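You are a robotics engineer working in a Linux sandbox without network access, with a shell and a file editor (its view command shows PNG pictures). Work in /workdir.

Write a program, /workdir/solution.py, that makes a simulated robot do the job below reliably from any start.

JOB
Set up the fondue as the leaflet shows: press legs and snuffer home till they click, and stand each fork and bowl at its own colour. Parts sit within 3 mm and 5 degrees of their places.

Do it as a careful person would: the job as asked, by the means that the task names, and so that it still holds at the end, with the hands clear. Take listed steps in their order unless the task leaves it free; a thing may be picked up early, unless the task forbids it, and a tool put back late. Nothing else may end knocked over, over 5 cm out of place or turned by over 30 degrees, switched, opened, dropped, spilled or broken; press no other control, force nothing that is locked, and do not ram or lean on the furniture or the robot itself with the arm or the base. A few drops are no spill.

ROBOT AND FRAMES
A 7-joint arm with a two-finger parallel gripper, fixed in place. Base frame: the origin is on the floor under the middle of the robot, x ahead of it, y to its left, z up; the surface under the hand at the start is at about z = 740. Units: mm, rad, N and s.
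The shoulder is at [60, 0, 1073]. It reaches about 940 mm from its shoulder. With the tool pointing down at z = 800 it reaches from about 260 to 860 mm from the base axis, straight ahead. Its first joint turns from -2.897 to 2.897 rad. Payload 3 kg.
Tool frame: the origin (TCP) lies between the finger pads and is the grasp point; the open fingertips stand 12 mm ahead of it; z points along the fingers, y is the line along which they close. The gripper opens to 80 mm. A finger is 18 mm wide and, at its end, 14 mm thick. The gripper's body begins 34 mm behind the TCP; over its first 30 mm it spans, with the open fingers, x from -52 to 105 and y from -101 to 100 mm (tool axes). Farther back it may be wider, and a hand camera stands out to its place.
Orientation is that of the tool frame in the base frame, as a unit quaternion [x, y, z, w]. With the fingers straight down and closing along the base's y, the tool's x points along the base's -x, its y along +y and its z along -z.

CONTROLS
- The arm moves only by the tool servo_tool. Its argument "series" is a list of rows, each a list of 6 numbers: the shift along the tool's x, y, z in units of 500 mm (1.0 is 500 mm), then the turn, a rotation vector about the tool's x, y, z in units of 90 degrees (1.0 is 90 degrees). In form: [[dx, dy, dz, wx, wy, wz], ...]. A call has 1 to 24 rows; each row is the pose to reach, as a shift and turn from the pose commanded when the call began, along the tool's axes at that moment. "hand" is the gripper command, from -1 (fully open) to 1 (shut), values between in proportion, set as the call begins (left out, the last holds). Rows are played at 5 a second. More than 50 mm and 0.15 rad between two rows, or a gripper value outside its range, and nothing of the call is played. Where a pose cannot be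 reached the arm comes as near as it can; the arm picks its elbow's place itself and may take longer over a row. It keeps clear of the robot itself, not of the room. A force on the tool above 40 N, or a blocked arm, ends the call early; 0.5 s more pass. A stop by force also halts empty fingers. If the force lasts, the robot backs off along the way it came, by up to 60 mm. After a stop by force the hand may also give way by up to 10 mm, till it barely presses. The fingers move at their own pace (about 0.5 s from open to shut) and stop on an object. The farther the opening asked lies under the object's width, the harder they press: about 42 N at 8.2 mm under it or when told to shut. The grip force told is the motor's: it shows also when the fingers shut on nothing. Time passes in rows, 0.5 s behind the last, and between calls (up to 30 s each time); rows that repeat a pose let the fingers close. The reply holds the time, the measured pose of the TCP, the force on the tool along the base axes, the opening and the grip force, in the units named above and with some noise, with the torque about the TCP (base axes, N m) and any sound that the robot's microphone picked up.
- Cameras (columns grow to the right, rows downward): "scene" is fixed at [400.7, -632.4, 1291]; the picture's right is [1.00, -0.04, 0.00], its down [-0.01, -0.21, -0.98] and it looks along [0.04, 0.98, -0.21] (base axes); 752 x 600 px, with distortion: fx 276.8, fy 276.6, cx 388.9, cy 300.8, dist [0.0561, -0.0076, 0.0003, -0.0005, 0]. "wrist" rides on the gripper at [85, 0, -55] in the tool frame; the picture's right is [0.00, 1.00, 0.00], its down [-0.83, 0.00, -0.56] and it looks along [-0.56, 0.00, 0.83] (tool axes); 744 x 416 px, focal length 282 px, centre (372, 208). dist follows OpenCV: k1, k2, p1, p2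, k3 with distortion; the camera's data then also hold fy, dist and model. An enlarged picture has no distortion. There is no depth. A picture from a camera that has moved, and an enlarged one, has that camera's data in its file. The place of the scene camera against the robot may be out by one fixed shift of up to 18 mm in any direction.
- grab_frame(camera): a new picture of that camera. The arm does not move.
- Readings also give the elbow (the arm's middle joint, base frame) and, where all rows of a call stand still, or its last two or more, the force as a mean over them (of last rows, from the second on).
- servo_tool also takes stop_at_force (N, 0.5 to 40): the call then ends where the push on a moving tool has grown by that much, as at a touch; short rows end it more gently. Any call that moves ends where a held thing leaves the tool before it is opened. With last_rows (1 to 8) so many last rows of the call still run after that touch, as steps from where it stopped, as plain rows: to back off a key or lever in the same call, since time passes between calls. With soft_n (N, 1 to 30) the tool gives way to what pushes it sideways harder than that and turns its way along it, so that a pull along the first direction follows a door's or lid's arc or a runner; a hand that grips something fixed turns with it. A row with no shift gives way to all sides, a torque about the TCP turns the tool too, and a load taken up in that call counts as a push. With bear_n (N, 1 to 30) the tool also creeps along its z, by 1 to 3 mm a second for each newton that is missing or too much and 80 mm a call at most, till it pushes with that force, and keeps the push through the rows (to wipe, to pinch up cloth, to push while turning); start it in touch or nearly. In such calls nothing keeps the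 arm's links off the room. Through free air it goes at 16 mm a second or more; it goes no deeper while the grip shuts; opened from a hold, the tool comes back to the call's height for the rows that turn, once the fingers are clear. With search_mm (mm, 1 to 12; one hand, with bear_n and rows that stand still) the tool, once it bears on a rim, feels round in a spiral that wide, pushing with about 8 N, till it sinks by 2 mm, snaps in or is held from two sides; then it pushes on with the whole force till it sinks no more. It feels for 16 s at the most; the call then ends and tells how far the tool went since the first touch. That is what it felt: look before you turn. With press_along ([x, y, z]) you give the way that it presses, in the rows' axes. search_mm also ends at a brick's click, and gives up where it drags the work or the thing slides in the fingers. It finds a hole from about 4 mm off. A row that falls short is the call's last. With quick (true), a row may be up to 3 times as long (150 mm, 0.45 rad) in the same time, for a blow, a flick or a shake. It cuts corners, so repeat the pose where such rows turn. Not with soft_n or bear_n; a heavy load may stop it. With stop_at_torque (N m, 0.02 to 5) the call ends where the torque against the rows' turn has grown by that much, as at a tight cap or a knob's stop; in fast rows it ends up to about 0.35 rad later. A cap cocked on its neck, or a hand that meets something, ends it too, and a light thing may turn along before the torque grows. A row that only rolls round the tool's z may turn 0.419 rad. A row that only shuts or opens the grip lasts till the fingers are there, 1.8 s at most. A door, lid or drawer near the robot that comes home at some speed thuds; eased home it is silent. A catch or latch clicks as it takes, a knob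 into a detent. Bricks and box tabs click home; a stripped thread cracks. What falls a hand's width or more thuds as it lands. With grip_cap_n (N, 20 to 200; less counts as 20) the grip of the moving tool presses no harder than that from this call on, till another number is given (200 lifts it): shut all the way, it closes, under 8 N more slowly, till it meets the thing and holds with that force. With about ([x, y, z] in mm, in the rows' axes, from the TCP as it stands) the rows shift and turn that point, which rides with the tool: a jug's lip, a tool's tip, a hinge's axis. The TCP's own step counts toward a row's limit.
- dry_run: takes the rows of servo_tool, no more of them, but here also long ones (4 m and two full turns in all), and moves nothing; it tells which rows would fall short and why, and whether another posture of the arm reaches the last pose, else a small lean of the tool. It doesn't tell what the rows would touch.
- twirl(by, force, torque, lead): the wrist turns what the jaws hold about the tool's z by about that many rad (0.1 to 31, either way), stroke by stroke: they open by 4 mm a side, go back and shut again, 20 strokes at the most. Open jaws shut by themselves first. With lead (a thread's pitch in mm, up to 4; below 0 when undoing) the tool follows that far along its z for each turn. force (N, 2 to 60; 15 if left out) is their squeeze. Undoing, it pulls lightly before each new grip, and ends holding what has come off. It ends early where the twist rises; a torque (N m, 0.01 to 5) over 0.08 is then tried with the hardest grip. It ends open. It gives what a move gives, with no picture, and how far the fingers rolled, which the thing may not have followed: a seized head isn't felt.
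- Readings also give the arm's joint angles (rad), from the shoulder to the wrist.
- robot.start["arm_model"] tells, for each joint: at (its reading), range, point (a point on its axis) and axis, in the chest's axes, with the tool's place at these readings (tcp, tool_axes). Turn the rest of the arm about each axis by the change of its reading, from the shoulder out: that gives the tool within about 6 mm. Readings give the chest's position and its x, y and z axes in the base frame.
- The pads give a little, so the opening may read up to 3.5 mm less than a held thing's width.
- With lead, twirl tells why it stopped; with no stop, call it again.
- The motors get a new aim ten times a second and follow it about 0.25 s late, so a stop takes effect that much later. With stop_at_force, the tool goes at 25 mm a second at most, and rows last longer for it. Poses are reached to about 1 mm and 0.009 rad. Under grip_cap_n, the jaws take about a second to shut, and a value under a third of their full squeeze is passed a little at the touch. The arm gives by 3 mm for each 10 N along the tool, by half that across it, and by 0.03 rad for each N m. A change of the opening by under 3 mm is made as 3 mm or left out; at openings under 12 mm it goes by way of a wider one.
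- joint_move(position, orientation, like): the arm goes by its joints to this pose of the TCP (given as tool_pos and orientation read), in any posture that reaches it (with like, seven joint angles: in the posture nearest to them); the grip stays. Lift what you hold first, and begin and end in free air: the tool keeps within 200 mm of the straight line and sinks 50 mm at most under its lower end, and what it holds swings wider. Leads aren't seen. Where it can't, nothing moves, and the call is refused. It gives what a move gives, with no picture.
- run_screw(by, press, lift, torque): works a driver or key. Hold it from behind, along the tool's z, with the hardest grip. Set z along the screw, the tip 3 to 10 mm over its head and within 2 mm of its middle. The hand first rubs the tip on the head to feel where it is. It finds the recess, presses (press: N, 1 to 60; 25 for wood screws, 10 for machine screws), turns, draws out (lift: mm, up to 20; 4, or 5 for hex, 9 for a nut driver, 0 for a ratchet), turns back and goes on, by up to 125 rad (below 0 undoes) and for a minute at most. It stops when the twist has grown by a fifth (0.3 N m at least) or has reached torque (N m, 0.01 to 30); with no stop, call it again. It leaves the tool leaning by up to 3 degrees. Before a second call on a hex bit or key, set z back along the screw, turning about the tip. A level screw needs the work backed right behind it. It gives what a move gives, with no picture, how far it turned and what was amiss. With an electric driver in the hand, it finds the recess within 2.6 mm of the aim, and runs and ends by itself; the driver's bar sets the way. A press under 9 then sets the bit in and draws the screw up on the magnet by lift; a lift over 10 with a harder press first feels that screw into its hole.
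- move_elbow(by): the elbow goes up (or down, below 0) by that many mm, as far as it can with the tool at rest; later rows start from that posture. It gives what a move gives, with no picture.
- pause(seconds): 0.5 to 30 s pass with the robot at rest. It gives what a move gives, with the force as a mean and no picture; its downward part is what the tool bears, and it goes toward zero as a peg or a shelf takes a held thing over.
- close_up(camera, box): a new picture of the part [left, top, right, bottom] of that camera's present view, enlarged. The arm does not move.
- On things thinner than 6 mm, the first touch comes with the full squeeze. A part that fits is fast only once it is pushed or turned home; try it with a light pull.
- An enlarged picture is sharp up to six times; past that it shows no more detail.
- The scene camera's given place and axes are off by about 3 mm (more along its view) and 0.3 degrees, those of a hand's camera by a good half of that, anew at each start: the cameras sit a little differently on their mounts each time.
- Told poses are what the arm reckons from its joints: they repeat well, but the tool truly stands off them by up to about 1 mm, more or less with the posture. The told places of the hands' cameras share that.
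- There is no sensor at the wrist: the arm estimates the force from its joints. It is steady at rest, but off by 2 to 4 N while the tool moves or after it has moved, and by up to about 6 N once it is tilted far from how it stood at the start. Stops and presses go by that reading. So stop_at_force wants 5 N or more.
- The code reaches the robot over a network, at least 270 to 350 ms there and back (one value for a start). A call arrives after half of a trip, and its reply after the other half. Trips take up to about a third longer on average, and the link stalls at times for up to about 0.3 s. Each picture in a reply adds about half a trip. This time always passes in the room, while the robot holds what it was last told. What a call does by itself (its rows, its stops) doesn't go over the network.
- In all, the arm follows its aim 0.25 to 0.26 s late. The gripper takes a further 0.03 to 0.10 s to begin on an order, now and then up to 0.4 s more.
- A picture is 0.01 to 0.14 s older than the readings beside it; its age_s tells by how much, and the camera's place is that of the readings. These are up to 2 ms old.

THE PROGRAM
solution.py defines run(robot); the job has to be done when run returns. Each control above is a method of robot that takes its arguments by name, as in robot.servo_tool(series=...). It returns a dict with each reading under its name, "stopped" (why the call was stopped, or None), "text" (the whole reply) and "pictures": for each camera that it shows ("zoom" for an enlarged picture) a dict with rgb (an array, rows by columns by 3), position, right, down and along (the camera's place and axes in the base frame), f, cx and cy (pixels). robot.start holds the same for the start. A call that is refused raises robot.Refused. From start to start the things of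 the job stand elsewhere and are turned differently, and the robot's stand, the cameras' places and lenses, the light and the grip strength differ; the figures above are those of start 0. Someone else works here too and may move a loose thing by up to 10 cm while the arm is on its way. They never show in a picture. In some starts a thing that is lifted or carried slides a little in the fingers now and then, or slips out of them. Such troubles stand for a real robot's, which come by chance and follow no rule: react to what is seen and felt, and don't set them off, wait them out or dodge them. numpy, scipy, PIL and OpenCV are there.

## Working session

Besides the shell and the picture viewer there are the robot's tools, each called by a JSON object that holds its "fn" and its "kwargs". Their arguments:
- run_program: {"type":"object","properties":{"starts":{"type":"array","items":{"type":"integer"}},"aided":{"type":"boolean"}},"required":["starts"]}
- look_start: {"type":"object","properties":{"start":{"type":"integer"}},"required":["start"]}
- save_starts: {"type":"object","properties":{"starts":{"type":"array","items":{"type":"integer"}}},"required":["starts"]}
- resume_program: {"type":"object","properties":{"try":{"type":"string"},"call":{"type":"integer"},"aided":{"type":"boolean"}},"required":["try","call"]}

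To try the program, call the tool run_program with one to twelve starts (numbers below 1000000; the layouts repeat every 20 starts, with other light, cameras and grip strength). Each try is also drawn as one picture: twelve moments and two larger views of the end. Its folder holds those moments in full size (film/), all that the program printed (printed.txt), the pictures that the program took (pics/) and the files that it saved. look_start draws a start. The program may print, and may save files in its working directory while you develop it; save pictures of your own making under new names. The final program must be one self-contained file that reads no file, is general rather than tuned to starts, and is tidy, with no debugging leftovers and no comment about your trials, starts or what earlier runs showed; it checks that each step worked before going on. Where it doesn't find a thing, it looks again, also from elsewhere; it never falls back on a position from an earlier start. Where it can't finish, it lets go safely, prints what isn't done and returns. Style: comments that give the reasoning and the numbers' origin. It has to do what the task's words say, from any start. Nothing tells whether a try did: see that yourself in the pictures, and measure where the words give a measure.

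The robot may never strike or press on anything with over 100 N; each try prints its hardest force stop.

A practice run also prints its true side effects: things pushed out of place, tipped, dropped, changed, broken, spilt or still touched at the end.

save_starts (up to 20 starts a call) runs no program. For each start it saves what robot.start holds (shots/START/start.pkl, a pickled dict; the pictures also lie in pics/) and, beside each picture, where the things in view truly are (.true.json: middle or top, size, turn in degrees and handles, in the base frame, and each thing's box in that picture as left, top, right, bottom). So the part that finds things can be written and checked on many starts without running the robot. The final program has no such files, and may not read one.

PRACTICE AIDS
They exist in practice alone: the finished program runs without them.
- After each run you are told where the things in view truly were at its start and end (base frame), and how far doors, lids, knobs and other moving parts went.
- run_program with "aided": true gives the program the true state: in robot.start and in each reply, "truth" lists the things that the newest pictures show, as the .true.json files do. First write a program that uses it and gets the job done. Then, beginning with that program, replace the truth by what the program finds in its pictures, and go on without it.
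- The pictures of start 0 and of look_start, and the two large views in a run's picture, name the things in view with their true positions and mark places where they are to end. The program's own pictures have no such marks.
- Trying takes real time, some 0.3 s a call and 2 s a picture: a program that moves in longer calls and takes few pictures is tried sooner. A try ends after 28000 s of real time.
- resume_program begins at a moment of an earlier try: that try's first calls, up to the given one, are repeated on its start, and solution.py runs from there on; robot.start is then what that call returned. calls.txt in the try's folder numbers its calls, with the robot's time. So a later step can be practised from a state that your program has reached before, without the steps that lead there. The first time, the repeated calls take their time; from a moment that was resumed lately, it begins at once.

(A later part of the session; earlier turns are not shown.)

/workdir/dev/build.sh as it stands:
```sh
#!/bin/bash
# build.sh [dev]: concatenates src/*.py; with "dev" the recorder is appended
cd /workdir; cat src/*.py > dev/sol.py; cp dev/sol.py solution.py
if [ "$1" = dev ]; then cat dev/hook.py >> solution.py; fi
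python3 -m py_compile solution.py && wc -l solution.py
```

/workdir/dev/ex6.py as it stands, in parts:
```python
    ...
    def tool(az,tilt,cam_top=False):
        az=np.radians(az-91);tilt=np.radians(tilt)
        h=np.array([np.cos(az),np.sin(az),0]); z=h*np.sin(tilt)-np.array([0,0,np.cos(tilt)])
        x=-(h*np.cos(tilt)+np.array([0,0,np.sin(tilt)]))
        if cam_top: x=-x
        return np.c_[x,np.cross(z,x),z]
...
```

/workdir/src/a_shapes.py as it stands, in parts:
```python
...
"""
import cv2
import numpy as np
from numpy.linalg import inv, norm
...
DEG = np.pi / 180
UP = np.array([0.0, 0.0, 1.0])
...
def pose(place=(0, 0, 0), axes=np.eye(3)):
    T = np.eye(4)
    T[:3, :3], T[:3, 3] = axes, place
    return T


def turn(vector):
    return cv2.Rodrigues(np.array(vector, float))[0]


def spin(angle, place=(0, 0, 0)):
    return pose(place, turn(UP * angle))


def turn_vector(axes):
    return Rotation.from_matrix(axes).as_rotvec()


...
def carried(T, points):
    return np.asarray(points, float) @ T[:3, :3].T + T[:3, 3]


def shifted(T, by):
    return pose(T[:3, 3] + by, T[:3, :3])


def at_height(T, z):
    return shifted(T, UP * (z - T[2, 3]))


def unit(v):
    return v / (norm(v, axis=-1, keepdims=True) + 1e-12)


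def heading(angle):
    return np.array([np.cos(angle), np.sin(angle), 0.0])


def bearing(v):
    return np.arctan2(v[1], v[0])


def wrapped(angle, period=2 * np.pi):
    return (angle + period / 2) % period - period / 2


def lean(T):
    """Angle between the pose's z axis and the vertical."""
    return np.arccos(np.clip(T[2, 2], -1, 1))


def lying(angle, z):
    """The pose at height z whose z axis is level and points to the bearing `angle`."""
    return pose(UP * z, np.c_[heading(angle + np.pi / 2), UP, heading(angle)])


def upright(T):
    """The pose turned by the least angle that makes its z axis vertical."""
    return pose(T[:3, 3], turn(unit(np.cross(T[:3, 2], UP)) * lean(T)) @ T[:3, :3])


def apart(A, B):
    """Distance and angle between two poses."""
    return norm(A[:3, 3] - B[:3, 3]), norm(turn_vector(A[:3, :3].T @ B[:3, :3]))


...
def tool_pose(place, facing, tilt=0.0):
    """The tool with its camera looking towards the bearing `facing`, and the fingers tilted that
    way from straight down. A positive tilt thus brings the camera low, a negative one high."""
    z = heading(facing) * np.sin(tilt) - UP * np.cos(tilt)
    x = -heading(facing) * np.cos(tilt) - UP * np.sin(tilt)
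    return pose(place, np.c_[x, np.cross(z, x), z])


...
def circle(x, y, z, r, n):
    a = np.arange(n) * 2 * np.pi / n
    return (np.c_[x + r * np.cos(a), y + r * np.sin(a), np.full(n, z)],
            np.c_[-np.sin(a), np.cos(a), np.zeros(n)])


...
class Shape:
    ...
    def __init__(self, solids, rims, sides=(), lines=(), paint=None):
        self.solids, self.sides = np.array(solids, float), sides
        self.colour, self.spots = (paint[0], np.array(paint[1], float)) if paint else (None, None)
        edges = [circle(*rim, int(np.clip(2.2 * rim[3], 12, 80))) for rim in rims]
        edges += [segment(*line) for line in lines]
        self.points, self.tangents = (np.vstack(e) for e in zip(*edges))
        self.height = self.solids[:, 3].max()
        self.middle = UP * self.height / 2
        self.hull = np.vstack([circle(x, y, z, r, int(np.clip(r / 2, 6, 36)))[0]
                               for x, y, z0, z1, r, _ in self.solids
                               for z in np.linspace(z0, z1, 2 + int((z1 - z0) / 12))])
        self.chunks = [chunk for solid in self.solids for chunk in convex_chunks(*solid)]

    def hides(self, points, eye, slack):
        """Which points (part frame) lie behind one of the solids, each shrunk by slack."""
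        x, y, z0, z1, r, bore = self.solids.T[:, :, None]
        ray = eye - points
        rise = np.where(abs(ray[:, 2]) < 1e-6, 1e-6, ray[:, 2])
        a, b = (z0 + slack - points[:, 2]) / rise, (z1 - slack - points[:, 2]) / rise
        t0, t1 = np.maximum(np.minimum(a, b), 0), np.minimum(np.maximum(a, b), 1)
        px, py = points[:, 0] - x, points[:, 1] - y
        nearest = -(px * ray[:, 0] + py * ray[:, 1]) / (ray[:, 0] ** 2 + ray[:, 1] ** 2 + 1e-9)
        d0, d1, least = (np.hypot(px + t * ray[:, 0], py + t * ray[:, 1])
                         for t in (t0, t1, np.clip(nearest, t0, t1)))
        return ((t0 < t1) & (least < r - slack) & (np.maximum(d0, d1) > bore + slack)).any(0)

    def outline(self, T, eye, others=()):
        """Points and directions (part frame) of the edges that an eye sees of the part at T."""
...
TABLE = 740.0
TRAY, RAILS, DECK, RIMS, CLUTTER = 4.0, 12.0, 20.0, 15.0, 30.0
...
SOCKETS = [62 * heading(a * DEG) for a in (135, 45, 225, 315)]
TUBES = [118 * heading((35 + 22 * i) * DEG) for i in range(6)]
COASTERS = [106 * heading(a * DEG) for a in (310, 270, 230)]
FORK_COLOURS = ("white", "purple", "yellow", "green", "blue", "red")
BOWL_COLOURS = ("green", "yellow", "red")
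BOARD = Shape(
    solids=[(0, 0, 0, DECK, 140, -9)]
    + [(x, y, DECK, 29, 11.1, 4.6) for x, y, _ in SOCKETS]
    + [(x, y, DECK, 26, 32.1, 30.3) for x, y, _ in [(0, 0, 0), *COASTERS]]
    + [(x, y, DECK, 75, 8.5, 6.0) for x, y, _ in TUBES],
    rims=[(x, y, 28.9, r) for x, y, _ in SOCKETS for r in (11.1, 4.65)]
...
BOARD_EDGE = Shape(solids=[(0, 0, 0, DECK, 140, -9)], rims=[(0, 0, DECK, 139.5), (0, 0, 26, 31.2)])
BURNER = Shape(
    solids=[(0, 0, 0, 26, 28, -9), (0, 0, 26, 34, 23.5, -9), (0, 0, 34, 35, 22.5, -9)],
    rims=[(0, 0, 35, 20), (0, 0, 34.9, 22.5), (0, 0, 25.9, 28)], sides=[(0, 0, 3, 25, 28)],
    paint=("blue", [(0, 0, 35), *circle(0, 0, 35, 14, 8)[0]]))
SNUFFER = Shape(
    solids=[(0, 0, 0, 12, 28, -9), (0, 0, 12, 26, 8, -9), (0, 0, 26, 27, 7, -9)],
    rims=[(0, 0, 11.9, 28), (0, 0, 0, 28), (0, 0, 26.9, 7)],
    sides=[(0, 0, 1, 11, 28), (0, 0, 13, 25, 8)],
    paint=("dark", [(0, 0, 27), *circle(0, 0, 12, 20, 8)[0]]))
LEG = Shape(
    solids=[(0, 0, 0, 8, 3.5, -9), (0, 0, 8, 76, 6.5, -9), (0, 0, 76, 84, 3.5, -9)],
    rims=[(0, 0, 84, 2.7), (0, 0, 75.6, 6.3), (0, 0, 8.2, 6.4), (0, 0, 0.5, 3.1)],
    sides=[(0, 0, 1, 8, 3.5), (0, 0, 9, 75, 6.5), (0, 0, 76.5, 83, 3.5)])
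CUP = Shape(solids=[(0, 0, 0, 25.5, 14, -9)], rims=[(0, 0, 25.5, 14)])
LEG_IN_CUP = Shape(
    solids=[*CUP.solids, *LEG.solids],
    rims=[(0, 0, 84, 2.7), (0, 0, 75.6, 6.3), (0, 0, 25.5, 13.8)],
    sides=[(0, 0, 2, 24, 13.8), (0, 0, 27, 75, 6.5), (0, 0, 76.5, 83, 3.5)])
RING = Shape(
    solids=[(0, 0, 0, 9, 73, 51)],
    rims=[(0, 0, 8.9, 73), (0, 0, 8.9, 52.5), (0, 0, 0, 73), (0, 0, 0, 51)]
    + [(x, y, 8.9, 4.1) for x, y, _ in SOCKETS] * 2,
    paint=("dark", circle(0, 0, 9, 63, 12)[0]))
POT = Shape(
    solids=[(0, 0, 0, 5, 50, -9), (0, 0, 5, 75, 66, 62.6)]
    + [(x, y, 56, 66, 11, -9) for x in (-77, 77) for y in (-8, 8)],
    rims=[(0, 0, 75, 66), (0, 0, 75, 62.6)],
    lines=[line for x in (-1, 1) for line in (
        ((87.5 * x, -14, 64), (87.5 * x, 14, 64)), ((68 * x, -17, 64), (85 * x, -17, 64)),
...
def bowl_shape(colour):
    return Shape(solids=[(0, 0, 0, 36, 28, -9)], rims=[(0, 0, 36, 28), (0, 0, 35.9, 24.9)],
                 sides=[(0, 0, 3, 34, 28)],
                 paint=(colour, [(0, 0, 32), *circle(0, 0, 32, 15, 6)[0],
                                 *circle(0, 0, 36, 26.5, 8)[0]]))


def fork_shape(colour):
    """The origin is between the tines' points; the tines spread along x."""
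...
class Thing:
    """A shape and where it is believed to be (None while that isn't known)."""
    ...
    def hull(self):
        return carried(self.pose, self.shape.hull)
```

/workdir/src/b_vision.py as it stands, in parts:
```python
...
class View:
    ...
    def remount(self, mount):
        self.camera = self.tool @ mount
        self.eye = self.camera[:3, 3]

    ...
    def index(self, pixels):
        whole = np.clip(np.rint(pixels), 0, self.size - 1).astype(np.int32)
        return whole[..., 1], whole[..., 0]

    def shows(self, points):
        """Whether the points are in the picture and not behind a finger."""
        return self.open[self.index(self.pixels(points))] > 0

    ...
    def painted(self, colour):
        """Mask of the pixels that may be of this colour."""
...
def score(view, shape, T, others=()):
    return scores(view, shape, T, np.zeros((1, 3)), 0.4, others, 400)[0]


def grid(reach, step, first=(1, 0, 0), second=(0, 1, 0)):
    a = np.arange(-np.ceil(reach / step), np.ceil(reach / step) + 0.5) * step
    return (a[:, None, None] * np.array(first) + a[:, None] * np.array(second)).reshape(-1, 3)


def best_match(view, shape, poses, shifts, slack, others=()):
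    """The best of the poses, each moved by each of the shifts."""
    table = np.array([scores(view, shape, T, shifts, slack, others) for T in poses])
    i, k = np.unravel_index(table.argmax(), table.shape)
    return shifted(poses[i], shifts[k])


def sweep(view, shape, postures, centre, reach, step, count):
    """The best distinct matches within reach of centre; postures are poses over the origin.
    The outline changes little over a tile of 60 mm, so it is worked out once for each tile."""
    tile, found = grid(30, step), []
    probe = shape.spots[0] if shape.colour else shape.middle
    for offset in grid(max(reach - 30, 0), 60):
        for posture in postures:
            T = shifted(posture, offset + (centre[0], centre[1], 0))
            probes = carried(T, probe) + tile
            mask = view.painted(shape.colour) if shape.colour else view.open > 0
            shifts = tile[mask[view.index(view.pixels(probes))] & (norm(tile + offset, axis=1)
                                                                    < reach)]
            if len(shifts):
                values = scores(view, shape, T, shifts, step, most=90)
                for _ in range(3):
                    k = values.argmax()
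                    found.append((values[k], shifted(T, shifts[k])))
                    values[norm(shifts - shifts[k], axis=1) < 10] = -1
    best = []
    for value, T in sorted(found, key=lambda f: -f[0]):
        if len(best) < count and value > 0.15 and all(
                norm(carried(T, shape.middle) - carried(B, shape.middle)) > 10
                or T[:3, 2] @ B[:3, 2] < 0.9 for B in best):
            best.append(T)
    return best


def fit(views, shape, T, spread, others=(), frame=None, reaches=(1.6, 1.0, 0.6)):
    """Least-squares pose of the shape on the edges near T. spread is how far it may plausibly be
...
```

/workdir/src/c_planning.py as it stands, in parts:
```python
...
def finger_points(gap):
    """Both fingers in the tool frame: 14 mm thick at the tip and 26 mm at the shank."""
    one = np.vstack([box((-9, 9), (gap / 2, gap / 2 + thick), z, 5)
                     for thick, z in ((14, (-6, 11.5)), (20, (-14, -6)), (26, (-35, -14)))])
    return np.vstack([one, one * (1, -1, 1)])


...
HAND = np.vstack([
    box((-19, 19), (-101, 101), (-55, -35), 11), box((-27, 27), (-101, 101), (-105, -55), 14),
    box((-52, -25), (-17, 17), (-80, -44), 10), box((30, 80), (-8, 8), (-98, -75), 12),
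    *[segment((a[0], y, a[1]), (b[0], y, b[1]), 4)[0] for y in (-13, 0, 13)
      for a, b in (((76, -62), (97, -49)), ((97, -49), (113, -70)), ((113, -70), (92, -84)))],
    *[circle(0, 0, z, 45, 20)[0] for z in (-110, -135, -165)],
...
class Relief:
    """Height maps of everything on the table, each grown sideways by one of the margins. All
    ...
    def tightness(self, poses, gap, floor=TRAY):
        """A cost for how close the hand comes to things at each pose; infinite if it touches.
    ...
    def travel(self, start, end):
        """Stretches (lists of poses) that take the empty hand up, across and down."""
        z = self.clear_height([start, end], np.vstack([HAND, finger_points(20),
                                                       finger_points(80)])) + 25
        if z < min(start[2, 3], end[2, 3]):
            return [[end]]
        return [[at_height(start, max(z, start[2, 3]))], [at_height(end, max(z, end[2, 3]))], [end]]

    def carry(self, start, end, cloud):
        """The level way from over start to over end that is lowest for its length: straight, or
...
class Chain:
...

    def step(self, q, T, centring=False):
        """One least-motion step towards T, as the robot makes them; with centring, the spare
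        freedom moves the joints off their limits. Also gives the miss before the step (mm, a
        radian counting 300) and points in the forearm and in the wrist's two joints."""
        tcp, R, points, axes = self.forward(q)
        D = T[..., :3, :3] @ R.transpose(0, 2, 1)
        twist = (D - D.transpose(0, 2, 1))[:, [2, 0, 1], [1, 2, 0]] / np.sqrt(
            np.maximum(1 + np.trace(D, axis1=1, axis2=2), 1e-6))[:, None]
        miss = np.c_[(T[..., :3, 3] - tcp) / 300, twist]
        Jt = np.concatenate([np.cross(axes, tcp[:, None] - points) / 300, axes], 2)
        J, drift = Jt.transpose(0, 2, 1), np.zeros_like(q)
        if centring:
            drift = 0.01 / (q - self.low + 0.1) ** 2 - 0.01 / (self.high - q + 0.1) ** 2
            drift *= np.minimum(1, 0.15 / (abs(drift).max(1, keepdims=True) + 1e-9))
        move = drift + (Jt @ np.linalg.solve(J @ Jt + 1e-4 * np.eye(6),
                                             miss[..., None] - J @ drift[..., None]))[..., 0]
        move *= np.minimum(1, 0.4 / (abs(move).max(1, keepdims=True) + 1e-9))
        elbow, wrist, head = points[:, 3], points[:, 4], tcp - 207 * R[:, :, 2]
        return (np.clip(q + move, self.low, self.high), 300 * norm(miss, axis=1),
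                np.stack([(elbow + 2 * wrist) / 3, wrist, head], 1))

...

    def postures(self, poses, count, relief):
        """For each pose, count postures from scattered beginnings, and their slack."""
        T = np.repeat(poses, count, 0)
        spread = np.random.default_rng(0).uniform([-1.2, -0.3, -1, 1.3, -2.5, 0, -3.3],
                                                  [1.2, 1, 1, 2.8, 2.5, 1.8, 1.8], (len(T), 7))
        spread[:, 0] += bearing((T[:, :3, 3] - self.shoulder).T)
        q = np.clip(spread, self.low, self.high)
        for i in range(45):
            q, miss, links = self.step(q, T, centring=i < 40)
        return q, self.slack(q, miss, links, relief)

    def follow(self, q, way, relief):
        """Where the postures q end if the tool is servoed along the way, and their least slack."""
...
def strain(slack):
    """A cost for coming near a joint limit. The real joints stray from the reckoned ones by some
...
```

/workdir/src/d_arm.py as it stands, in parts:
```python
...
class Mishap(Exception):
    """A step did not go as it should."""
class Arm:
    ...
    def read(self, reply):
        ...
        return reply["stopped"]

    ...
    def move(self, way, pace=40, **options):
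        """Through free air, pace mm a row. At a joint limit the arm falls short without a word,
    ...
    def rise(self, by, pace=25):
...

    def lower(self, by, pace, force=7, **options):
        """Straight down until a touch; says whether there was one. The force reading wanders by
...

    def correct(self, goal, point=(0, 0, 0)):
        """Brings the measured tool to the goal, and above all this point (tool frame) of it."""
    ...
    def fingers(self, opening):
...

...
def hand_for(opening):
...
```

```bash
cd /workdir && python3 - <<'E'
p='src/c_planning.py'; s=open(p).read()
s=s.replace("def step(self, q, T, centring=False):","def step(self, q, T, centring=None):")
s=s.replace("        if centring:\n","        if centring is not None:\n")
s=s.replace("drift *= np.minimum(1, 0.15 / (abs(drift).max(1, keepdims=True) + 1e-9))","drift *= centring * np.minimum(1, 0.15 / (abs(drift).max(1, keepdims=True) + 1e-9))")
s=s.replace('''    def postures(self, poses, count, relief):
        """For each pose, count postures from scattered beginnings, and their slack."""
        T = np.repeat(poses, count, 0)
''','''    def postures(self, poses, count, relief, varied=False):
        """For each pose, count postures from scattered beginnings, and their slack. They are the
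        best for that pose, or, if varied, also those that may suit what comes after it."""
        T = np.repeat(poses, count, 0)
        centring = np.linspace(0, 1, len(T))[:, None] ** 4 if varied else 1.0
''')
s=s.replace("centring=i < 40)","centring if i < 40 else None)")
open(p,'w').write(s)
p='src/a_shapes.py'; s=open(p).read()
s=s.replace('import cv2\n','from collections import namedtuple\n\nimport cv2\n',1)
open(p,'w').write(s)
E
cat > src/e_scene.py <<'E'


# ---------------------------------------------------------------------------------------------
# The parts, how each is held, and what is known of them
# ---------------------------------------------------------------------------------------------

# tool: its pose in the part's frame; width: of what is pinched; opening: for coming down over it.
Grip = namedtuple("Grip", "cost tool width opening")
ROUND = 48  # how many turns about its axis are tried for a part that may stand any way round


def flank_grips(height, width, opening, tilts, outs=(0,), cost=0.0):
    """Grips across a round part's axis, the first tilt being the best. `out` draws the hand back
    from the axis: for room beside the stove, or for the fingertips over a part that lies flat."""
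    return [Grip(cost + abs(tilt - tilts[0]) / 20 + out / 8,
                 tool_pose((-np.sign(tilt) * out, 0, height), 0, tilt * DEG), width, opening)
            for tilt in tilts for out in outs if tilt or not out]


def wall_grips(radius, height, width, opening, bearings):
    """Grips from above on the wall of a part that is too wide for the fingers."""
    return [Grip(abs(a - bearings[0]) / 40,
                 tool_pose(radius * heading(a * DEG) + UP * height, (a + side) * DEG),
                 width, opening) for a in bearings for side in (90, -90)]


class Part(Thing):
    """base, offset: its seat, as the thing that carries it and the place on that (board's axes).
    entry: how far above the seat it first meets that thing. folds: in how many ways it fits.
    rest: its height as it is laid out; girth: its axis's height if it can lie on its side."""

    def __init__(self, name, shape, base, offset, entry, grips, folds=ROUND, clicks=False,
                 rest=TRAY, girth=None):
        super().__init__(name, shape)
        self.base, self.offset, self.entry, self.grips = base, np.array(offset), entry, grips
        self.folds, self.clicks, self.rest, self.girth = folds, clicks, rest, girth
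        self.packed = shape  # how it looks where it is laid out
        self.untouched = True  # it rests as it was laid out, so its height and tilt are known
        self.last_seen, self.done = None, False


def make_parts(board, tubes, coasters):
    """The parts in the leaflet's order. Forks and bowls are taken from the far end of their rows,
    so that none has to be carried over one that stands already."""
    burner = Part("burner", BURNER, board, UP * DECK, 6,
                  flank_grips(23, 56, 74, (0, 15, -15, 30, -30, 45, -45)), girth=28)
    snuffer = Part("snuffer", SNUFFER, burner, UP * 26, 9,
                   flank_grips(25.5, 16, 36, (0,)) + flank_grips(27.5, 16, 36, (12, -12), cost=1)
                   + flank_grips(13, 56, 72, (0, 15, -15, 30, -30, 45, -45), cost=2), clicks=True)
    leg_grips = (flank_grips(64, 13, 28, (0, 12, -12, 24, -24, 36, -36))
                 + flank_grips(58, 13, 28, (-45, 45, -60), (8.5,), cost=2))
    legs = [Part(f"leg {i + 1}", LEG, board, socket + UP * 21, 8, leg_grips, clicks=True, girth=6.5)
            for i, socket in enumerate(SOCKETS)]
    for leg in legs:
        leg.packed = LEG_IN_CUP
    ring = Part("ring", RING, board, UP * 97, 8, wall_grips(62, 10, 22, 34, (0, 20, -20)),
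                folds=4, rest=RAILS)
    pot = Part("pot", POT, ring, UP * 4, 5, wall_grips(64.3, 68, 3.4, 24, (90, 65, 115, 40, 140)),
               folds=2)
    # With the camera on the handle's side, it looks down along the upright fork at the tube.
    fork_grips = flank_grips(174, 12, 20, (-70, -62), (0, 8.5))
    forks = [Part(f"{colour} fork", fork_shape(colour), board, place + UP * DECK, 55, fork_grips,
                  rest=24, girth=6) for colour, place in tubes]
    bowl_grips = flank_grips(28, 56, 68, (22, 30, 14, 38), (0, 4))
    bowls = [Part(f"{colour} bowl", bowl_shape(colour), board, place + UP * DECK, 6, bowl_grips)
             for colour, place in coasters]
    return [burner, snuffer, *legs, ring, pot, *forks, *bowls]


# How far a pose may be off (see fit): on a known level face, or resting in any way.
LEVEL = (3, 3, 0.5, 0.003, 0.003, 0.05)
ASKEW = (3, 3, 4, 0.1, 0.1, 0.1)
MATCH = 0.45  # the least score of a true match


class Scene:
    """What is known about the table."""

    def __init__(self, shoulder):
        self.shoulder = shoulder
        self.board, self.parts, self.fittings = Thing("board", BOARD), [], []

    def things(self, but=None):
        return [thing for thing in (self.board, *self.parts, *self.fittings)
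                if thing.pose is not None and thing is not but]

    def relief(self, but=None):
        return Relief(self.board.pose, self.things(but), self.shoulder)

    def seat(self, part, like=None):
        """Where the part belongs; of the ways it fits there, the one nearest to `like`."""
        axes = self.board.pose[:3, :3]
        if like is not None:
            angle = turn_vector(axes.T @ upright(like)[:3, :3])[2]
            off = 0 if part.folds == ROUND else wrapped(angle, 2 * np.pi / part.folds)
            axes = axes @ turn(UP * (angle - off))
        return pose(part.base.pose[:3, 3] + self.board.pose[:3, :3] @ part.offset, axes)

    def shift(self, thing, T):
        """Gives a thing a new pose; what has been set on it goes along."""
        for part in self.parts:
            if part.done and part.base is thing:
                self.shift(part, T @ inv(thing.pose) @ part.pose)
        thing.pose = T

    def refined(self, views, thing, T, spread, reach=0.0, shape=None):
        """The thing's pose near T, looked for within reach, and its score in the last view."""
        shape, others = shape or thing.shape, self.things(thing)
        if reach:
            step = max(reach / 8, 1.0)
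            T = best_match(views[-1], shape, [T], grid(reach, step), step, others)
        T = fit(views, shape, T, spread, others, pose(carried(T, shape.middle)),
                (2.5, 1.5, 0.8) if reach else (1.6, 1.0, 0.6))
        return T, score(views[-1], shape, T, others)

    def taken(self, thing, T):
        """Whether another known thing stands where this one would be at T."""
        axis = carried(T, np.outer(np.linspace(0.1, 0.9, 9), UP * thing.shape.height))
        return any(other.shape.holds(carried(inv(other.pose), axis), 2).mean() > 0.3
                   for other in self.things(thing) if other not in self.fittings)

    def postures(self, part, anyhow):
        """The ways in which the part may rest, as poses with its probe over the origin."""
        table, yaw = self.board.pose[2, 3], bearing(self.board.pose[:3, 0])
        floors = [TRAY / 2, DECK] if anyhow else []
        turns = np.arange(0, 360, 7.5) * DEG
        spins = [0] if part.folds == ROUND else turns[:ROUND // part.folds:2]
        if part.entry > 20:  # a fork cannot stand on its tines
            found = [lying(yaw + a, table + part.rest)
                     for a in (turns if anyhow else np.arange(-102, -77, 4) * DEG)]
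        else:
            found = [spin(yaw + a, UP * (table + z)) for a in spins for z in {part.rest, *floors}]
        if part.girth:
            found += [lying(a, table + z + part.girth) for a in turns for z in floors]
        return [shifted(T, -carried(T, part.shape.probe) * (1, 1, 0)) for T in found]

    def candidates(self, view, part, centre, reach, anyhow):
        """Likely poses of the part within reach of centre, with their scores, the best first."""
        shape, found = part.shape if anyhow else part.packed, []
        for T in sweep(view, shape, self.postures(part, anyhow), centre, reach, 2.5, 8):
            if not self.taken(part, T):
                found.append(self.refined([view], part, T, ASKEW if anyhow else LEVEL, 3, shape))
        return sorted(found, key=lambda f: -f[1])


def places_by_colour(views, board, places, spots, colours):
    """Pairs each colour with the place on the board whose spots show the most of it."""
    votes = np.zeros((len(places), len(colours)))
    for view in views:
        for i, place in enumerate(places):
            at = view.index(view.pixels(carried(board, place + spots)))
            votes[i] += [view.painted(colour)[at].mean() for colour in colours]
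    return [(colours[k], places[i]) for i, k in zip(*linear_sum_assignment(-votes))]


def calibrated(views, board, told_mount):
    """The board's pose and the camera's true mount that best explain all views. In each view the
    board is first fitted freely; its edges' pixels there are what is to be explained."""
    seen = []
    for view in views:
        T = fit([view], BOARD, board, (6, 6, 6, 0.03, 0.03, 0.03), reaches=(4, 2.5, 1.5, 0.8))
        points = BOARD.outline(T, view.eye)[0][::12]
        points = points[view.shows(carried(T, points))]
        if score(view, BOARD, T) > 0.7 * MATCH:
            seen.append((view, points, view.pixels(carried(T, points))))

    def unpacked(x):
        # The mount is good to about 1.5 mm and 0.003 rad; the board lies level.
        return (shifted(board, 10 * x[:3]) @ spin(0.05 * x[3]),
                told_mount @ pose(1.5 * x[4:7], turn(0.003 * x[7:])))

    def misses(x):
        T, mount = unpacked(x)
        out = [x]
        for view, points, pixels in seen:
            view.remount(mount)
            # All of a view's points share the error of the arm's pose, about half a pixel.
            out.append((view.pixels(carried(T, points)) - pixels).ravel()
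                       / (0.5 * np.sqrt(len(points) / 4)))
        return np.concatenate(out)

    return unpacked(least_squares(misses, np.zeros(10)).x)
E
python3 - <<'E'
p='/workdir/src/a_shapes.py'; s=open(p).read()
s=s.replace('''        self.middle = UP * self.height / 2
''','''        self.middle = UP * self.height / 2
        self.probe = self.spots[0] if paint else self.middle  # the point that searches go by
''')
s=s.replace('''    def hides(self''','''    def holds(self, points, slack):
        """Which points (part frame) lie within one of the solids, each grown by slack."""
        x, y, z0, z1, r, bore = self.solids.T[:, :, None]
        out = np.hypot(points[:, 0] - x, points[:, 1] - y)
        return ((abs(2 * points[:, 2] - z0 - z1) < z1 - z0 + 2 * slack)
                & (out < r + slack) & (out > bore - slack)).any(0)

    def hides(self''')
open(p,'w').write(s)
p='/workdir/src/b_vision.py'; s=open(p).read()
s=s.replace("    probe = shape.spots[0] if shape.colour else shape.middle\n","").replace("carried(T, probe) + tile","carried(T, shape.probe) + tile")
open(p,'w').write(s)
E
cat > src/f_job.py <<'E'


# ---------------------------------------------------------------------------------------------
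# The job
# ---------------------------------------------------------------------------------------------

HOVER = 70  # from this far above a grip, the part is in the middle of the wrist camera's picture
HIGH = TABLE + 380  # joint moves sink 50 mm at most, and the leaflet's top is 280 over the table
JUMP = 1.0  # the cost of changing the arm's posture

# grip: the tool in the part's frame is `tool`; way: the carry; jump: the change of posture first.
Plan = namedtuple("Plan", "cost grip tool way jump")


class Job:
    def __init__(self, robot):
        self.arm = Arm(robot)
        self.chain, self.scene = self.arm.chain, Scene(self.arm.chain.shoulder)
        self.board = self.scene.board
        self.held = None  # the pose of the part in the fingers, in the tool frame

    # -- Getting about -------------------------------------------------------------------------

    def staging(self, T):
        """A pose high over T, at a distance from the shoulder where the arm has postures to
        choose from."""
        out = (carried(T, (0, 0, -207)) - self.chain.shoulder) * (1, 1, 0)
        return at_height(shifted(T, unit(out) * np.clip(norm(out), 400, 560) - out), HIGH)

    def arrival(self, relief, start, onward=()):
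        """The cost of coming to start in a posture that lasts through the onward poses, and the
        joint move (pose, posture) that is needed for it, if any."""
        def way_from(T):
            return [T, *(stretch[0] for stretch in relief.travel(T, start)), *onward]

        cost = strain(self.chain.follow(self.arm.joints[None], way_from(self.arm.aim), relief)[1])[0]
        if cost > JUMP:
            stage = self.staging(start)
            q, slack = self.chain.postures(stage[None], 64, relief, varied=True)
            q = q[slack > 0.06]
            if len(q):
                costs = (JUMP + strain(self.chain.follow(q, way_from(stage), relief)[1])
                         + 0.03 * abs(q - self.arm.joints).sum(1))
                if costs.min() < cost:
                    return costs.min(), (stage, q[costs.argmin()])
        return cost, None

    def go(self, relief, goal, jump):
        if jump:
            here = self.arm.aim
            for top in (self.staging(here), *(at_height(here, HIGH - d) for d in (0, 50, 100, 150))):
                way = [stretch[0] for stretch in relief.travel(here, top)]
                if self.chain.follow(self.arm.joints[None], [here, *way], relief)[1][0] > 0.01:
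                    for T in way:
                        self.arm.move([T])
                    break
            self.arm.jump(*jump)
        for stretch in relief.travel(self.arm.aim, goal):
            self.arm.move(stretch)

    def pose_costs(self, relief, poses, gap, floor=TRAY):
        """For each tool pose, what it costs in room for the hand and in strain on the arm."""
        costs = relief.tightness(poses, gap, floor)
        # The fingers close about level, and point down or sideways.
        costs[(abs(poses[:, 2, 1]) > 0.3) | (poses[:, 2, 2] > -0.15)] = np.inf
        free = np.isfinite(costs)
        if free.any():
            slack = self.chain.postures(poses[free], 8, relief)[1].reshape(-1, 8).max(1)
            costs[free] += 0.5 * strain(slack)
        return costs

    def look_at(self, target, distance, facing=None, tilt=-20):
        """Points the wrist camera at the target, if possible towards this bearing and with this
        tilt of the tool in degrees (at -34 the camera looks straight down)."""
        relief, poses, costs = self.scene.relief(), [], []
        for a in np.arange(0, 360, 15) * DEG:
            for change in (0, -12, 12, 24):
                T = tool_pose(target, a, (tilt + change) * DEG)
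                # A little before the picture's middle, as the fingers hide its far side.
                poses.append(shifted(T, target - carried(T @ self.arm.mount,
                                                         (0, -0.12 * distance, distance))))
                costs.append(abs(change) / 20 + (0.4 * apart(T, self.arm.aim)[1] if facing is None
                                                 else 2 * abs(wrapped(a - facing))))
        poses = np.array(poses)
        costs, best = costs + self.pose_costs(relief, poses, 80), (np.inf,)
        for i in np.argsort(costs)[:10]:
            if costs[i] < best[0]:
                cost, jump = self.arrival(relief, poses[i])
                best = min(best, (costs[i] + cost, i, jump), key=lambda b: b[0])
        if len(best) == 1:
            raise Mishap("no place to look from")
        self.go(relief, poses[best[1]], best[2])

    # -- Finding things ------------------------------------------------------------------------

    def find_board(self):
        """Looks for the board's round edge and then for the turn at which its fittings match:
        first from where the arm stands, then from high up in a fan of directions."""
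        arm = self.arm
        for degrees in (None, 25, 0, 50, -25, 75, -50):
            if degrees is not None:
                a = degrees * DEG
                T = tool_pose(self.chain.shoulder * (1, 1, 0) + 450 * heading(a) + UP * HIGH,
                              a, -12 * DEG)
                arm.jump(T, (a, -0.2, 0, 2.1, 0, 0.9, 0))
            view, found = arm.view(), []
            ahead = view.eye + view.camera[:3, 2] * (TABLE - view.eye[2]) / view.camera[2, 2]
            for T in sweep(view, BOARD_EDGE, [pose(UP * TABLE)], ahead, 400, 4, 3):
                T = best_match(view, BOARD, [T @ spin(a * DEG) for a in range(0, 360, 3)],
                               grid(8, 2.7), 2.7)
                found.append(self.scene.refined([view], self.board, T, (5, 5, 5, 1e-4, 1e-4, 0.05), 4))
            if found and max(f[1] for f in found) > 0.8 * MATCH:
                self.board.pose = max(found, key=lambda f: f[1])[0]
                return
        raise Mishap("the board is nowhere to be seen")

    def study_board(self):
        """Views from four sides give the camera's mount, the board's pose and its colours."""
        ahead, views = bearing(self.board.pose[:3, 1]), []
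        for side, tilt in ((0, -32), (75, -8), (0, 8), (-75, -8)):
            self.look_at(self.board.middle, 250, ahead + side * DEG, tilt)
            views.append(self.arm.view())
        self.board.pose = self.scene.refined(views[-1:], self.board, self.board.pose,
                                             (5, 5, 5, 1e-4, 1e-4, 0.05), 8)[0]
        self.board.pose, self.arm.mount = calibrated(views, self.board.pose, self.arm.told_mount)
        tubes = places_by_colour(views, self.board.pose, TUBES, np.vstack(
            [circle(0, 0, 75, 7.2, 8)[0], np.outer((50, 56, 62), UP)]), FORK_COLOURS)
        coasters = places_by_colour(views, self.board.pose, COASTERS,
                                    circle(0, 0, 25, 31.2, 24)[0], BOWL_COLOURS)
        self.scene.parts = make_parts(self.board, tubes, coasters)

    def hunt(self, parts, centre, reach, anyhow=False, sides=3):
        """Looks over a round patch, from one side after another, until the parts are found. A
        doubtful match is enlarged before it is believed."""
        scene, facing = self.scene, None
        centre = np.r_[centre[:2], self.board.pose[2, 3] + CLUTTER]
        for _ in range(sides):
            if all(part.pose is not None for part in parts):
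                break
            self.look_at(centre, max(1.5 * reach, 220), facing)
            facing = bearing(-self.arm.tool[:3, 0]) + 120 * DEG
            view = self.arm.view()
            for part in parts:
                if part.pose is not None:
                    continue
                shape = part.shape if anyhow else part.packed
                for T, value in scene.candidates(view, part, centre, reach, anyhow)[:3]:
                    if 0.6 * MATCH < value < 1.4 * MATCH:
                        T, value = scene.refined([self.arm.view(carried(T, shape.hull))], part, T,
                                                 ASKEW if anyhow else LEVEL, 3, shape)
                    if value > 1.1 * MATCH and not scene.taken(part, T):
                        part.pose, part.untouched = T, not anyhow
                        if shape is LEG_IN_CUP:
                            scene.fittings.append(Thing("cup", CUP, T))
                        break

    def survey(self):
        """The parts lie on two trays, one on either side of the board."""
        stove, table_ware = self.scene.parts[:8], self.scene.parts[8:]
        for parts, side in ((table_ware[::-1], -1), (stove[::-1], 1)):
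            self.hunt(parts, carried(self.board.pose, (310 * side, -20, 0)), 220)
        # The legs are all alike: the nearest is taken first, which frees the others.
        legs = [part for part in stove if part.shape is LEG and part.pose is not None]
        for leg, T in zip(legs, sorted((leg.pose for leg in legs), key=lambda T: norm(T[:2, 3]))):
            leg.pose = T

    def find(self, part):
        """Looks for a part that was moved or dropped: near its last place, then everywhere."""
        patches = [(carried(self.board.pose, (x, y, 0)), 190) for x, y in (
            (0, 0), (250, -60), (-250, -60), (400, 80), (-400, 80))]
        if part.last_seen is not None:
            patches.sort(key=lambda patch: norm(patch[0] - part.last_seen))
            patches.insert(0, (part.last_seen, 150))
        for centre, reach in patches:
            self.hunt([part], centre, reach, True, 2)
            if part.pose is not None:
                return
        raise Mishap("it is nowhere to be seen")

    # -- One part's cycle ----------------------------------------------------------------------

    def plan(self, part):
        """The cheapest grip, turn at the start and turn at the seat, with the carry between."""
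        relief, best = self.scene.relief(part), Plan(np.inf, *[None] * 4)
        spins = np.array([spin(2 * np.pi * i / part.folds) for i in range(part.folds)])
        floor = min(TRAY, part.hull[:, 2].min() - self.board.pose[2, 3])
        for grip in sorted(part.grips, key=lambda grip: grip.cost):
            if grip.cost > best.cost - 0.3:
                break
            picks, places = (T @ spins @ grip.tool for T in (part.pose, self.scene.seat(part)))
            costs = self.pose_costs(relief, picks, grip.opening, floor)[:, None]
            if np.isinf(costs).all():
                continue
            costs = costs + self.pose_costs(relief, places, grip.width + 8)
            cosines = (np.einsum("iab,jab->ij", picks[:, :3, :3], places[:, :3, :3]) - 1) / 2
            costs += grip.cost + 0.3 * np.arccos(np.clip(cosines, -1, 1))
            costs += 0.1 * np.array([[apart(T, self.arm.aim)[1]] for T in picks])
            cloud = np.vstack([HAND, finger_points(grip.width),
                               carried(inv(grip.tool), part.shape.hull)])
            for _ in range(6):
                i, j = np.unravel_index(costs.argmin(), costs.shape)
                if not costs[i, j] < best.cost - 0.3:
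                    break
                way = relief.carry(picks[i], places[j], cloud)
                cost, jump = self.arrival(relief, shifted(picks[i], UP * HOVER), [
                    picks[i], *way, places[j], shifted(places[j], UP * HOVER)])
                cost += costs[i, j] + (way[0][2, 3] - places[j][2, 3]) / 150
                if cost < best.cost:
                    best = Plan(cost, grip, spins[i] @ grip.tool, way, jump)
                near = [np.cos(2 * np.pi * (np.arange(part.folds) - k) / part.folds) > 0.85
                        for k in (i, j)]
                costs[np.ix_(*near)] = np.inf
        if best.grip is None:
            raise Mishap("no grip takes it to its seat")
        return best

    def take(self, part, plan):
        """Looks from above and again from between the fingers, since it may have been moved."""
        arm, scene, spread = self.arm, self.scene, LEVEL if part.untouched else ASKEW
        self.go(scene.relief(), shifted(part.pose @ plan.tool, UP * HOVER), plan.jump)
        shape, views = part.packed if part.untouched else part.shape, [arm.view()]
        T, value = scene.refined(views, part, part.pose, spread, 8, shape)
        if value < MATCH:
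            raise Mishap("it is not where it was")
        part.pose = T
        arm.correct(shifted(part.pose @ plan.tool, UP * HOVER))
        for by, pace in ((HOVER - 25, 15), (25, 3)):
            goal = arm.aim[2, 3] - by
            if arm.lower(by, pace, hand=hand_for(plan.grip.opening)):
                if arm.aim[2, 3] - goal > 7 or by > 25:
                    raise Mishap("the fingers met something")
                arm.rise(1)
        views.append(arm.view())
        T, value = scene.refined(views, part, part.pose, spread, 3, shape)
        if value < 0.7 * MATCH:
            raise Mishap("it is not between the fingers")
        part.pose = T
        arm.correct(at_height(part.pose @ plan.tool, arm.tool[2, 3]))
        arm.fingers(0)
        if not -4 < arm.gap - plan.grip.width < 2 or arm.gap < 0.8:
            raise Mishap(f"the fingers closed to {arm.gap:.0f} mm")
        # The fingers centre the part between them.
        self.held = inv(arm.tool) @ part.pose
        self.held[1, 3] -= (self.held @ plan.tool)[1, 3]
        part.untouched = False

    def bring(self, part, plan):
        """Up, across and down are separate calls, because the arm cuts corners within one."""
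        arm = self.arm
        arm.move([at_height(arm.aim, plan.way[0][2, 3])], 15)
        arm.move(plan.way[1:], 30)
        above = (arm.tool @ self.held)[2, 3] - self.scene.seat(part)[2, 3] - part.entry - 12
        if above > 4 and arm.lower(above, 10):
            arm.rise(8)

    def see_held(self, view, part):
        """Measures how the part sits in the fingers. Their pads fix it across the gap; along them
        it may have slid and pitched."""
        others, frame = self.scene.things(part), view.tool
        T = frame @ self.held
        pitched = [frame @ pose(axes=turn((0, a * DEG, 0))) @ self.held for a in range(-16, 17, 2)]
        slid = best_match(view, part.shape, pitched, grid(12, 1.2, frame[:3, 0], frame[:3, 2]), 1.0)
        found = [fit([view], part.shape, start, (2, 0.4, 2, 0.015, 0.04, 0.015), others, frame)
                 for start in (T, slid)]
        values = [score(view, part.shape, T, others) + bonus for T, bonus in zip(found, (0.04, 0))]
        if max(values) > 0.6 * MATCH:
            self.held = inv(frame) @ found[np.argmax(values)]
        part.pose = frame @ self.held

    def align(self, part, height):
        """Brings the part over its seat. Part and seat are measured in the same picture, so most
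        of the arm's and the camera's errors cancel."""
        arm, scene = self.arm, self.scene
        for _ in range(4):
            part.pose = arm.tool @ self.held
            around = carried(scene.seat(part), circle(0, 0, part.entry, 25, 8)[0])
            view = arm.view(np.vstack([part.hull, around]))
            self.see_held(view, part)
            T, value = scene.refined([view], part.base, part.base.pose,
                                     (1.5, 1.5, 0.4, 1e-4, 1e-4, 0.003), 3)
            if value > 0.6 * MATCH:
                scene.shift(part.base, T)
            goal = shifted(scene.seat(part, part.pose), UP * height)
            distance, angle = apart(part.pose, at_height(goal, part.pose[2, 3]))
            arm.correct(goal @ inv(self.held), self.held[:3, 3])
            if distance < 3 and angle < 2 * DEG:
                return

    def put(self, part):
        """Feels the part down into its seat and presses it home if it is one that clicks."""
        arm = self.arm

        def above():
            return (arm.tool @ self.held)[2, 3] - self.scene.seat(part)[2, 3]

        for _ in range(3):
            self.align(part, part.entry + 10)
            clicks = arm.clicks
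            # The arm gives 2 mm before it feels 7 N, so the aim lies under the seat.
            arm.lower(above() + 6, 2)
            if part.clicks and above() < part.entry - 1.5:
                for force in (20, 33):
                    if arm.clicks == clicks:
                        arm.lower(above() + 18, 2, force)
            if arm.clicks > clicks if part.clicks else above() < 2:
                return
            arm.rise(part.entry + 10 - above(), 10)
        raise Mishap("it does not go into its seat")

    def let_go(self, part, opening):
        arm = self.arm
        part.pose, self.held = arm.tool @ self.held, None
        arm.fingers(opening)
        arm.rise(HOVER, 15)
        if np.isfinite(self.scene.relief().tightness(arm.tool[None], 80)[0]):
            arm.fingers(80)

    def sits(self, part):
        view = self.arm.view()
        seat = self.scene.seat(part, part.pose)
        part.pose, value = self.scene.refined([view], part, seat, (2, 2, 0.7, 0.02, 0.02, 0.03), 3)
        return value > 0.8 * MATCH and norm(part.middle - carried(seat, part.shape.middle)) < 6

    def install(self, part):
        for _ in range(1):
            if part.pose is None:
                self.find(part)
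            plan = self.plan(part)
            self.take(part, plan)
            self.bring(part, plan)
            self.put(part)
            self.let_go(part, plan.grip.width + 8)
            self.sits(part)
            part.done = True


def run(robot):
    job = Job(robot)
    job.find_board()
    job.study_board()
    job.survey()
    for part in job.scene.parts:
        job.install(part)
E
cat > dev/hook.py <<'E'


# ======================= DEV HOOK (never part of the final program) =======================
import pickle as _pk, time as _tm, functools as _ft, traceback as _tb
_T0=_tm.time(); _S={'n':0,'job':None,'views':0,'truth':{}, 'log':[]}
def _b(T):
    j=_S['job']
    if T is None: return 'None'
    B=j.board.pose if j.board.pose is not None else np.eye(4); L=inv(B)@T
    return '(%.1f %.1f %.1f lean %.1f yaw %.0f)'%(*L[:3,3],lean(L)/DEG,bearing(L[:3,0])/DEG)
def _p(*a): print('[%d %.0fs]'%(_S['n'],_tm.time()-_T0),*a,flush=True)
class _Rec:
    def __init__(s,r): s.r=r; s.start=r.start; s.Refused=r.Refused; _S['log'].append(('start',{},s.slim(r.start)))
    def slim(s,d):
        d=dict(d)
        if 'pictures' in d: d['pictures']={k:dict(v,rgb=cv2.imencode('.png',np.asarray(v['rgb']))[1]) for k,v in d['pictures'].items() if k!='scene'}
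        return d
    def __getattr__(s,k):
        def f(**kw):
            _S['n']+=1; d=getattr(s.r,k)(**kw); _S['log'].append((k,kw,s.slim(d)))
            heard=[l for l in d['text'].split('\n') if l.startswith('heard')]
            if d.get('stopped') or heard: _p('   ',k,'STOP',(d.get('stopped') or '')[:75],heard,'z',d['tool_pos'][2],'gap',d['finger_gap'])
            return d
        return f
def _wrap(cls,name,after=None,before=None):
    g=getattr(cls,name) if cls else globals()[name]
    @_ft.wraps(g)
    def f(*a,**k):
        if before: before(*a,**k)
        t=_tm.time()
        try: r=g(*a,**k)
        except Mishap as m:
            if not getattr(m,'told',0): _p('MISHAP in',name,m); m.told=1
            raise
        if after: after(r,_tm.time()-t,*a,**k)
        return r
    if cls: setattr(cls,name,f)
    else: globals()[name]=f
def _draw(view,shape,T,others=(),col=(255,0,255)):
    if not hasattr(view,'dbg'): return
    P,_=shape.outline(T,view.eye,others); P=carried(T,P)
    if len(P):
        for u in view.pixels(P)[view.shows(P)]: cv2.circle(view.dbg,(int(u[0]*16),int(u[1]*16)),12,col,-1,cv2.LINE_AA,4)
    cv2.imwrite('ov%03d.jpg'%view.n,view.dbg[::-1,::-1])
def _view(r,t,arm,*a,**k):
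    r.n=_S['n']; r.dbg=np.clip(r.image[:,:,::-1],0,255).astype(np.uint8).copy(); cv2.imwrite('ov%03d.jpg'%r.n,r.dbg[::-1,::-1])
def _refined(r,t,sc,views,thing,T,spread,reach=0,shape=None):
    if _S.get('quiet'): return
    _p('   see',thing.name,'v%d'%getattr(views[-1],'n',-1),_b(r[0]),'score %.2f'%r[1],'moved',(r[0][:3,3]-T[:3,3]).round(1)); _draw(views[-1],shape or thing.shape,r[0],sc.things(thing))
def _cand(r,t,sc,view,part,*a):
    _S['quiet']=0; _p('   cand',part.name,'v%d %.1fs'%(view.n,t),' | '.join('%s %.2f'%(_b(T),v) for T,v in r[:3]))
    if r: _draw(view,part.shape,r[0][0])
def _held(r,t,job,view,part,*a):
    D=job.held@inv(_S['h0']); _p('   held',part.name,'v%d'%view.n,'shift',D[:3,3].round(1),'turn',(turn_vector(D[:3,:3])/DEG).round(1),'score %.2f'%score(view,part.shape,view.tool@job.held,job.scene.things(part)),_b(part.pose)); _draw(view,part.shape,view.tool@job.held,col=(0,255,0))
def _plan(r,t,job,part,*a,**k):
    _p('PLAN',part.name,_b(part.pose),'%.1fs cost %.2f grip %.2f'%(t,r.cost,r.grip.cost),'pick',_b(part.pose@r.tool),'end',_b(r.way[-1]),'n',len(r.way),'jump',r.jump is not None)
_wrap(Arm,'view',_view); _wrap(Scene,'refined',_refined); _wrap(Scene,'candidates',_cand,lambda *a:_S.update(quiet=1))
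_wrap(Job,'see_held',_held,lambda job,*a:_S.update(h0=job.held.copy())); _wrap(Job,'plan',_plan)
_wrap(Job,'__init__',before=lambda j,r:_S.update(job=j))
_wrap(Job,'study_board',lambda r,t,j:_p('BOARD',j.board.pose[:3,3].round(1),'%.2f'%(bearing(j.board.pose[:3,0])/DEG),'mount',(inv(j.arm.told_mount)@j.arm.mount)[:3,3].round(2),turn_vector((inv(j.arm.told_mount)@j.arm.mount)[:3,:3]).round(4),[p.name for p in j.scene.parts[8:]]))
_wrap(Job,'survey',lambda r,t,j:_p('SURVEY missing',[p.name for p in j.scene.parts if p.pose is None]))
_wrap(Job,'take',lambda r,t,j,p,*a:_p('  took gap',j.arm.gap,'held',(j.held@a[0].tool)[:3,3].round(1)))
_wrap(Job,'align',lambda r,t,j,p,*a:_p('  aligned off',((j.arm.tool@j.held)[:3,3]-j.scene.seat(p)[:3,3]).round(1),'lean %.1f'%(lean(j.arm.tool@j.held)/DEG)))
_wrap(Job,'put',lambda r,t,j,p,*a:_p('  put off',((j.arm.tool@j.held)[:3,3]-j.scene.seat(p)[:3,3]).round(1)))
_wrap(Job,'sits',lambda r,t,j,p,*a:_p('  SITS',p.name,r,'off',(p.middle-carried(j.scene.seat(p),p.shape.middle)).round(1) if p.pose is not None else None))
_wrap(Arm,'jump',lambda r,t,a,T,q:_p('   jump err',abs(a.joints-q).max().round(2)))
for _n in ('bring','let_go','look_at','go','find','hunt'): _wrap(Job,_n)
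_run=run
def run(robot):
    try:
        if globals().get('ONLY_SURVEY'):
            j=Job(_Rec(robot)); j.find_board(); j.study_board(); j.survey()
        else: _run(_Rec(robot))
    except Exception: print(_tb.format_exc())
    finally:
        _pk.dump(_S['log'],open('log.pkl','wb')); _p('END cpu %.0f'%_tm.process_time())
E
dev/build.sh dev
```

```text
1412 solution.py
```

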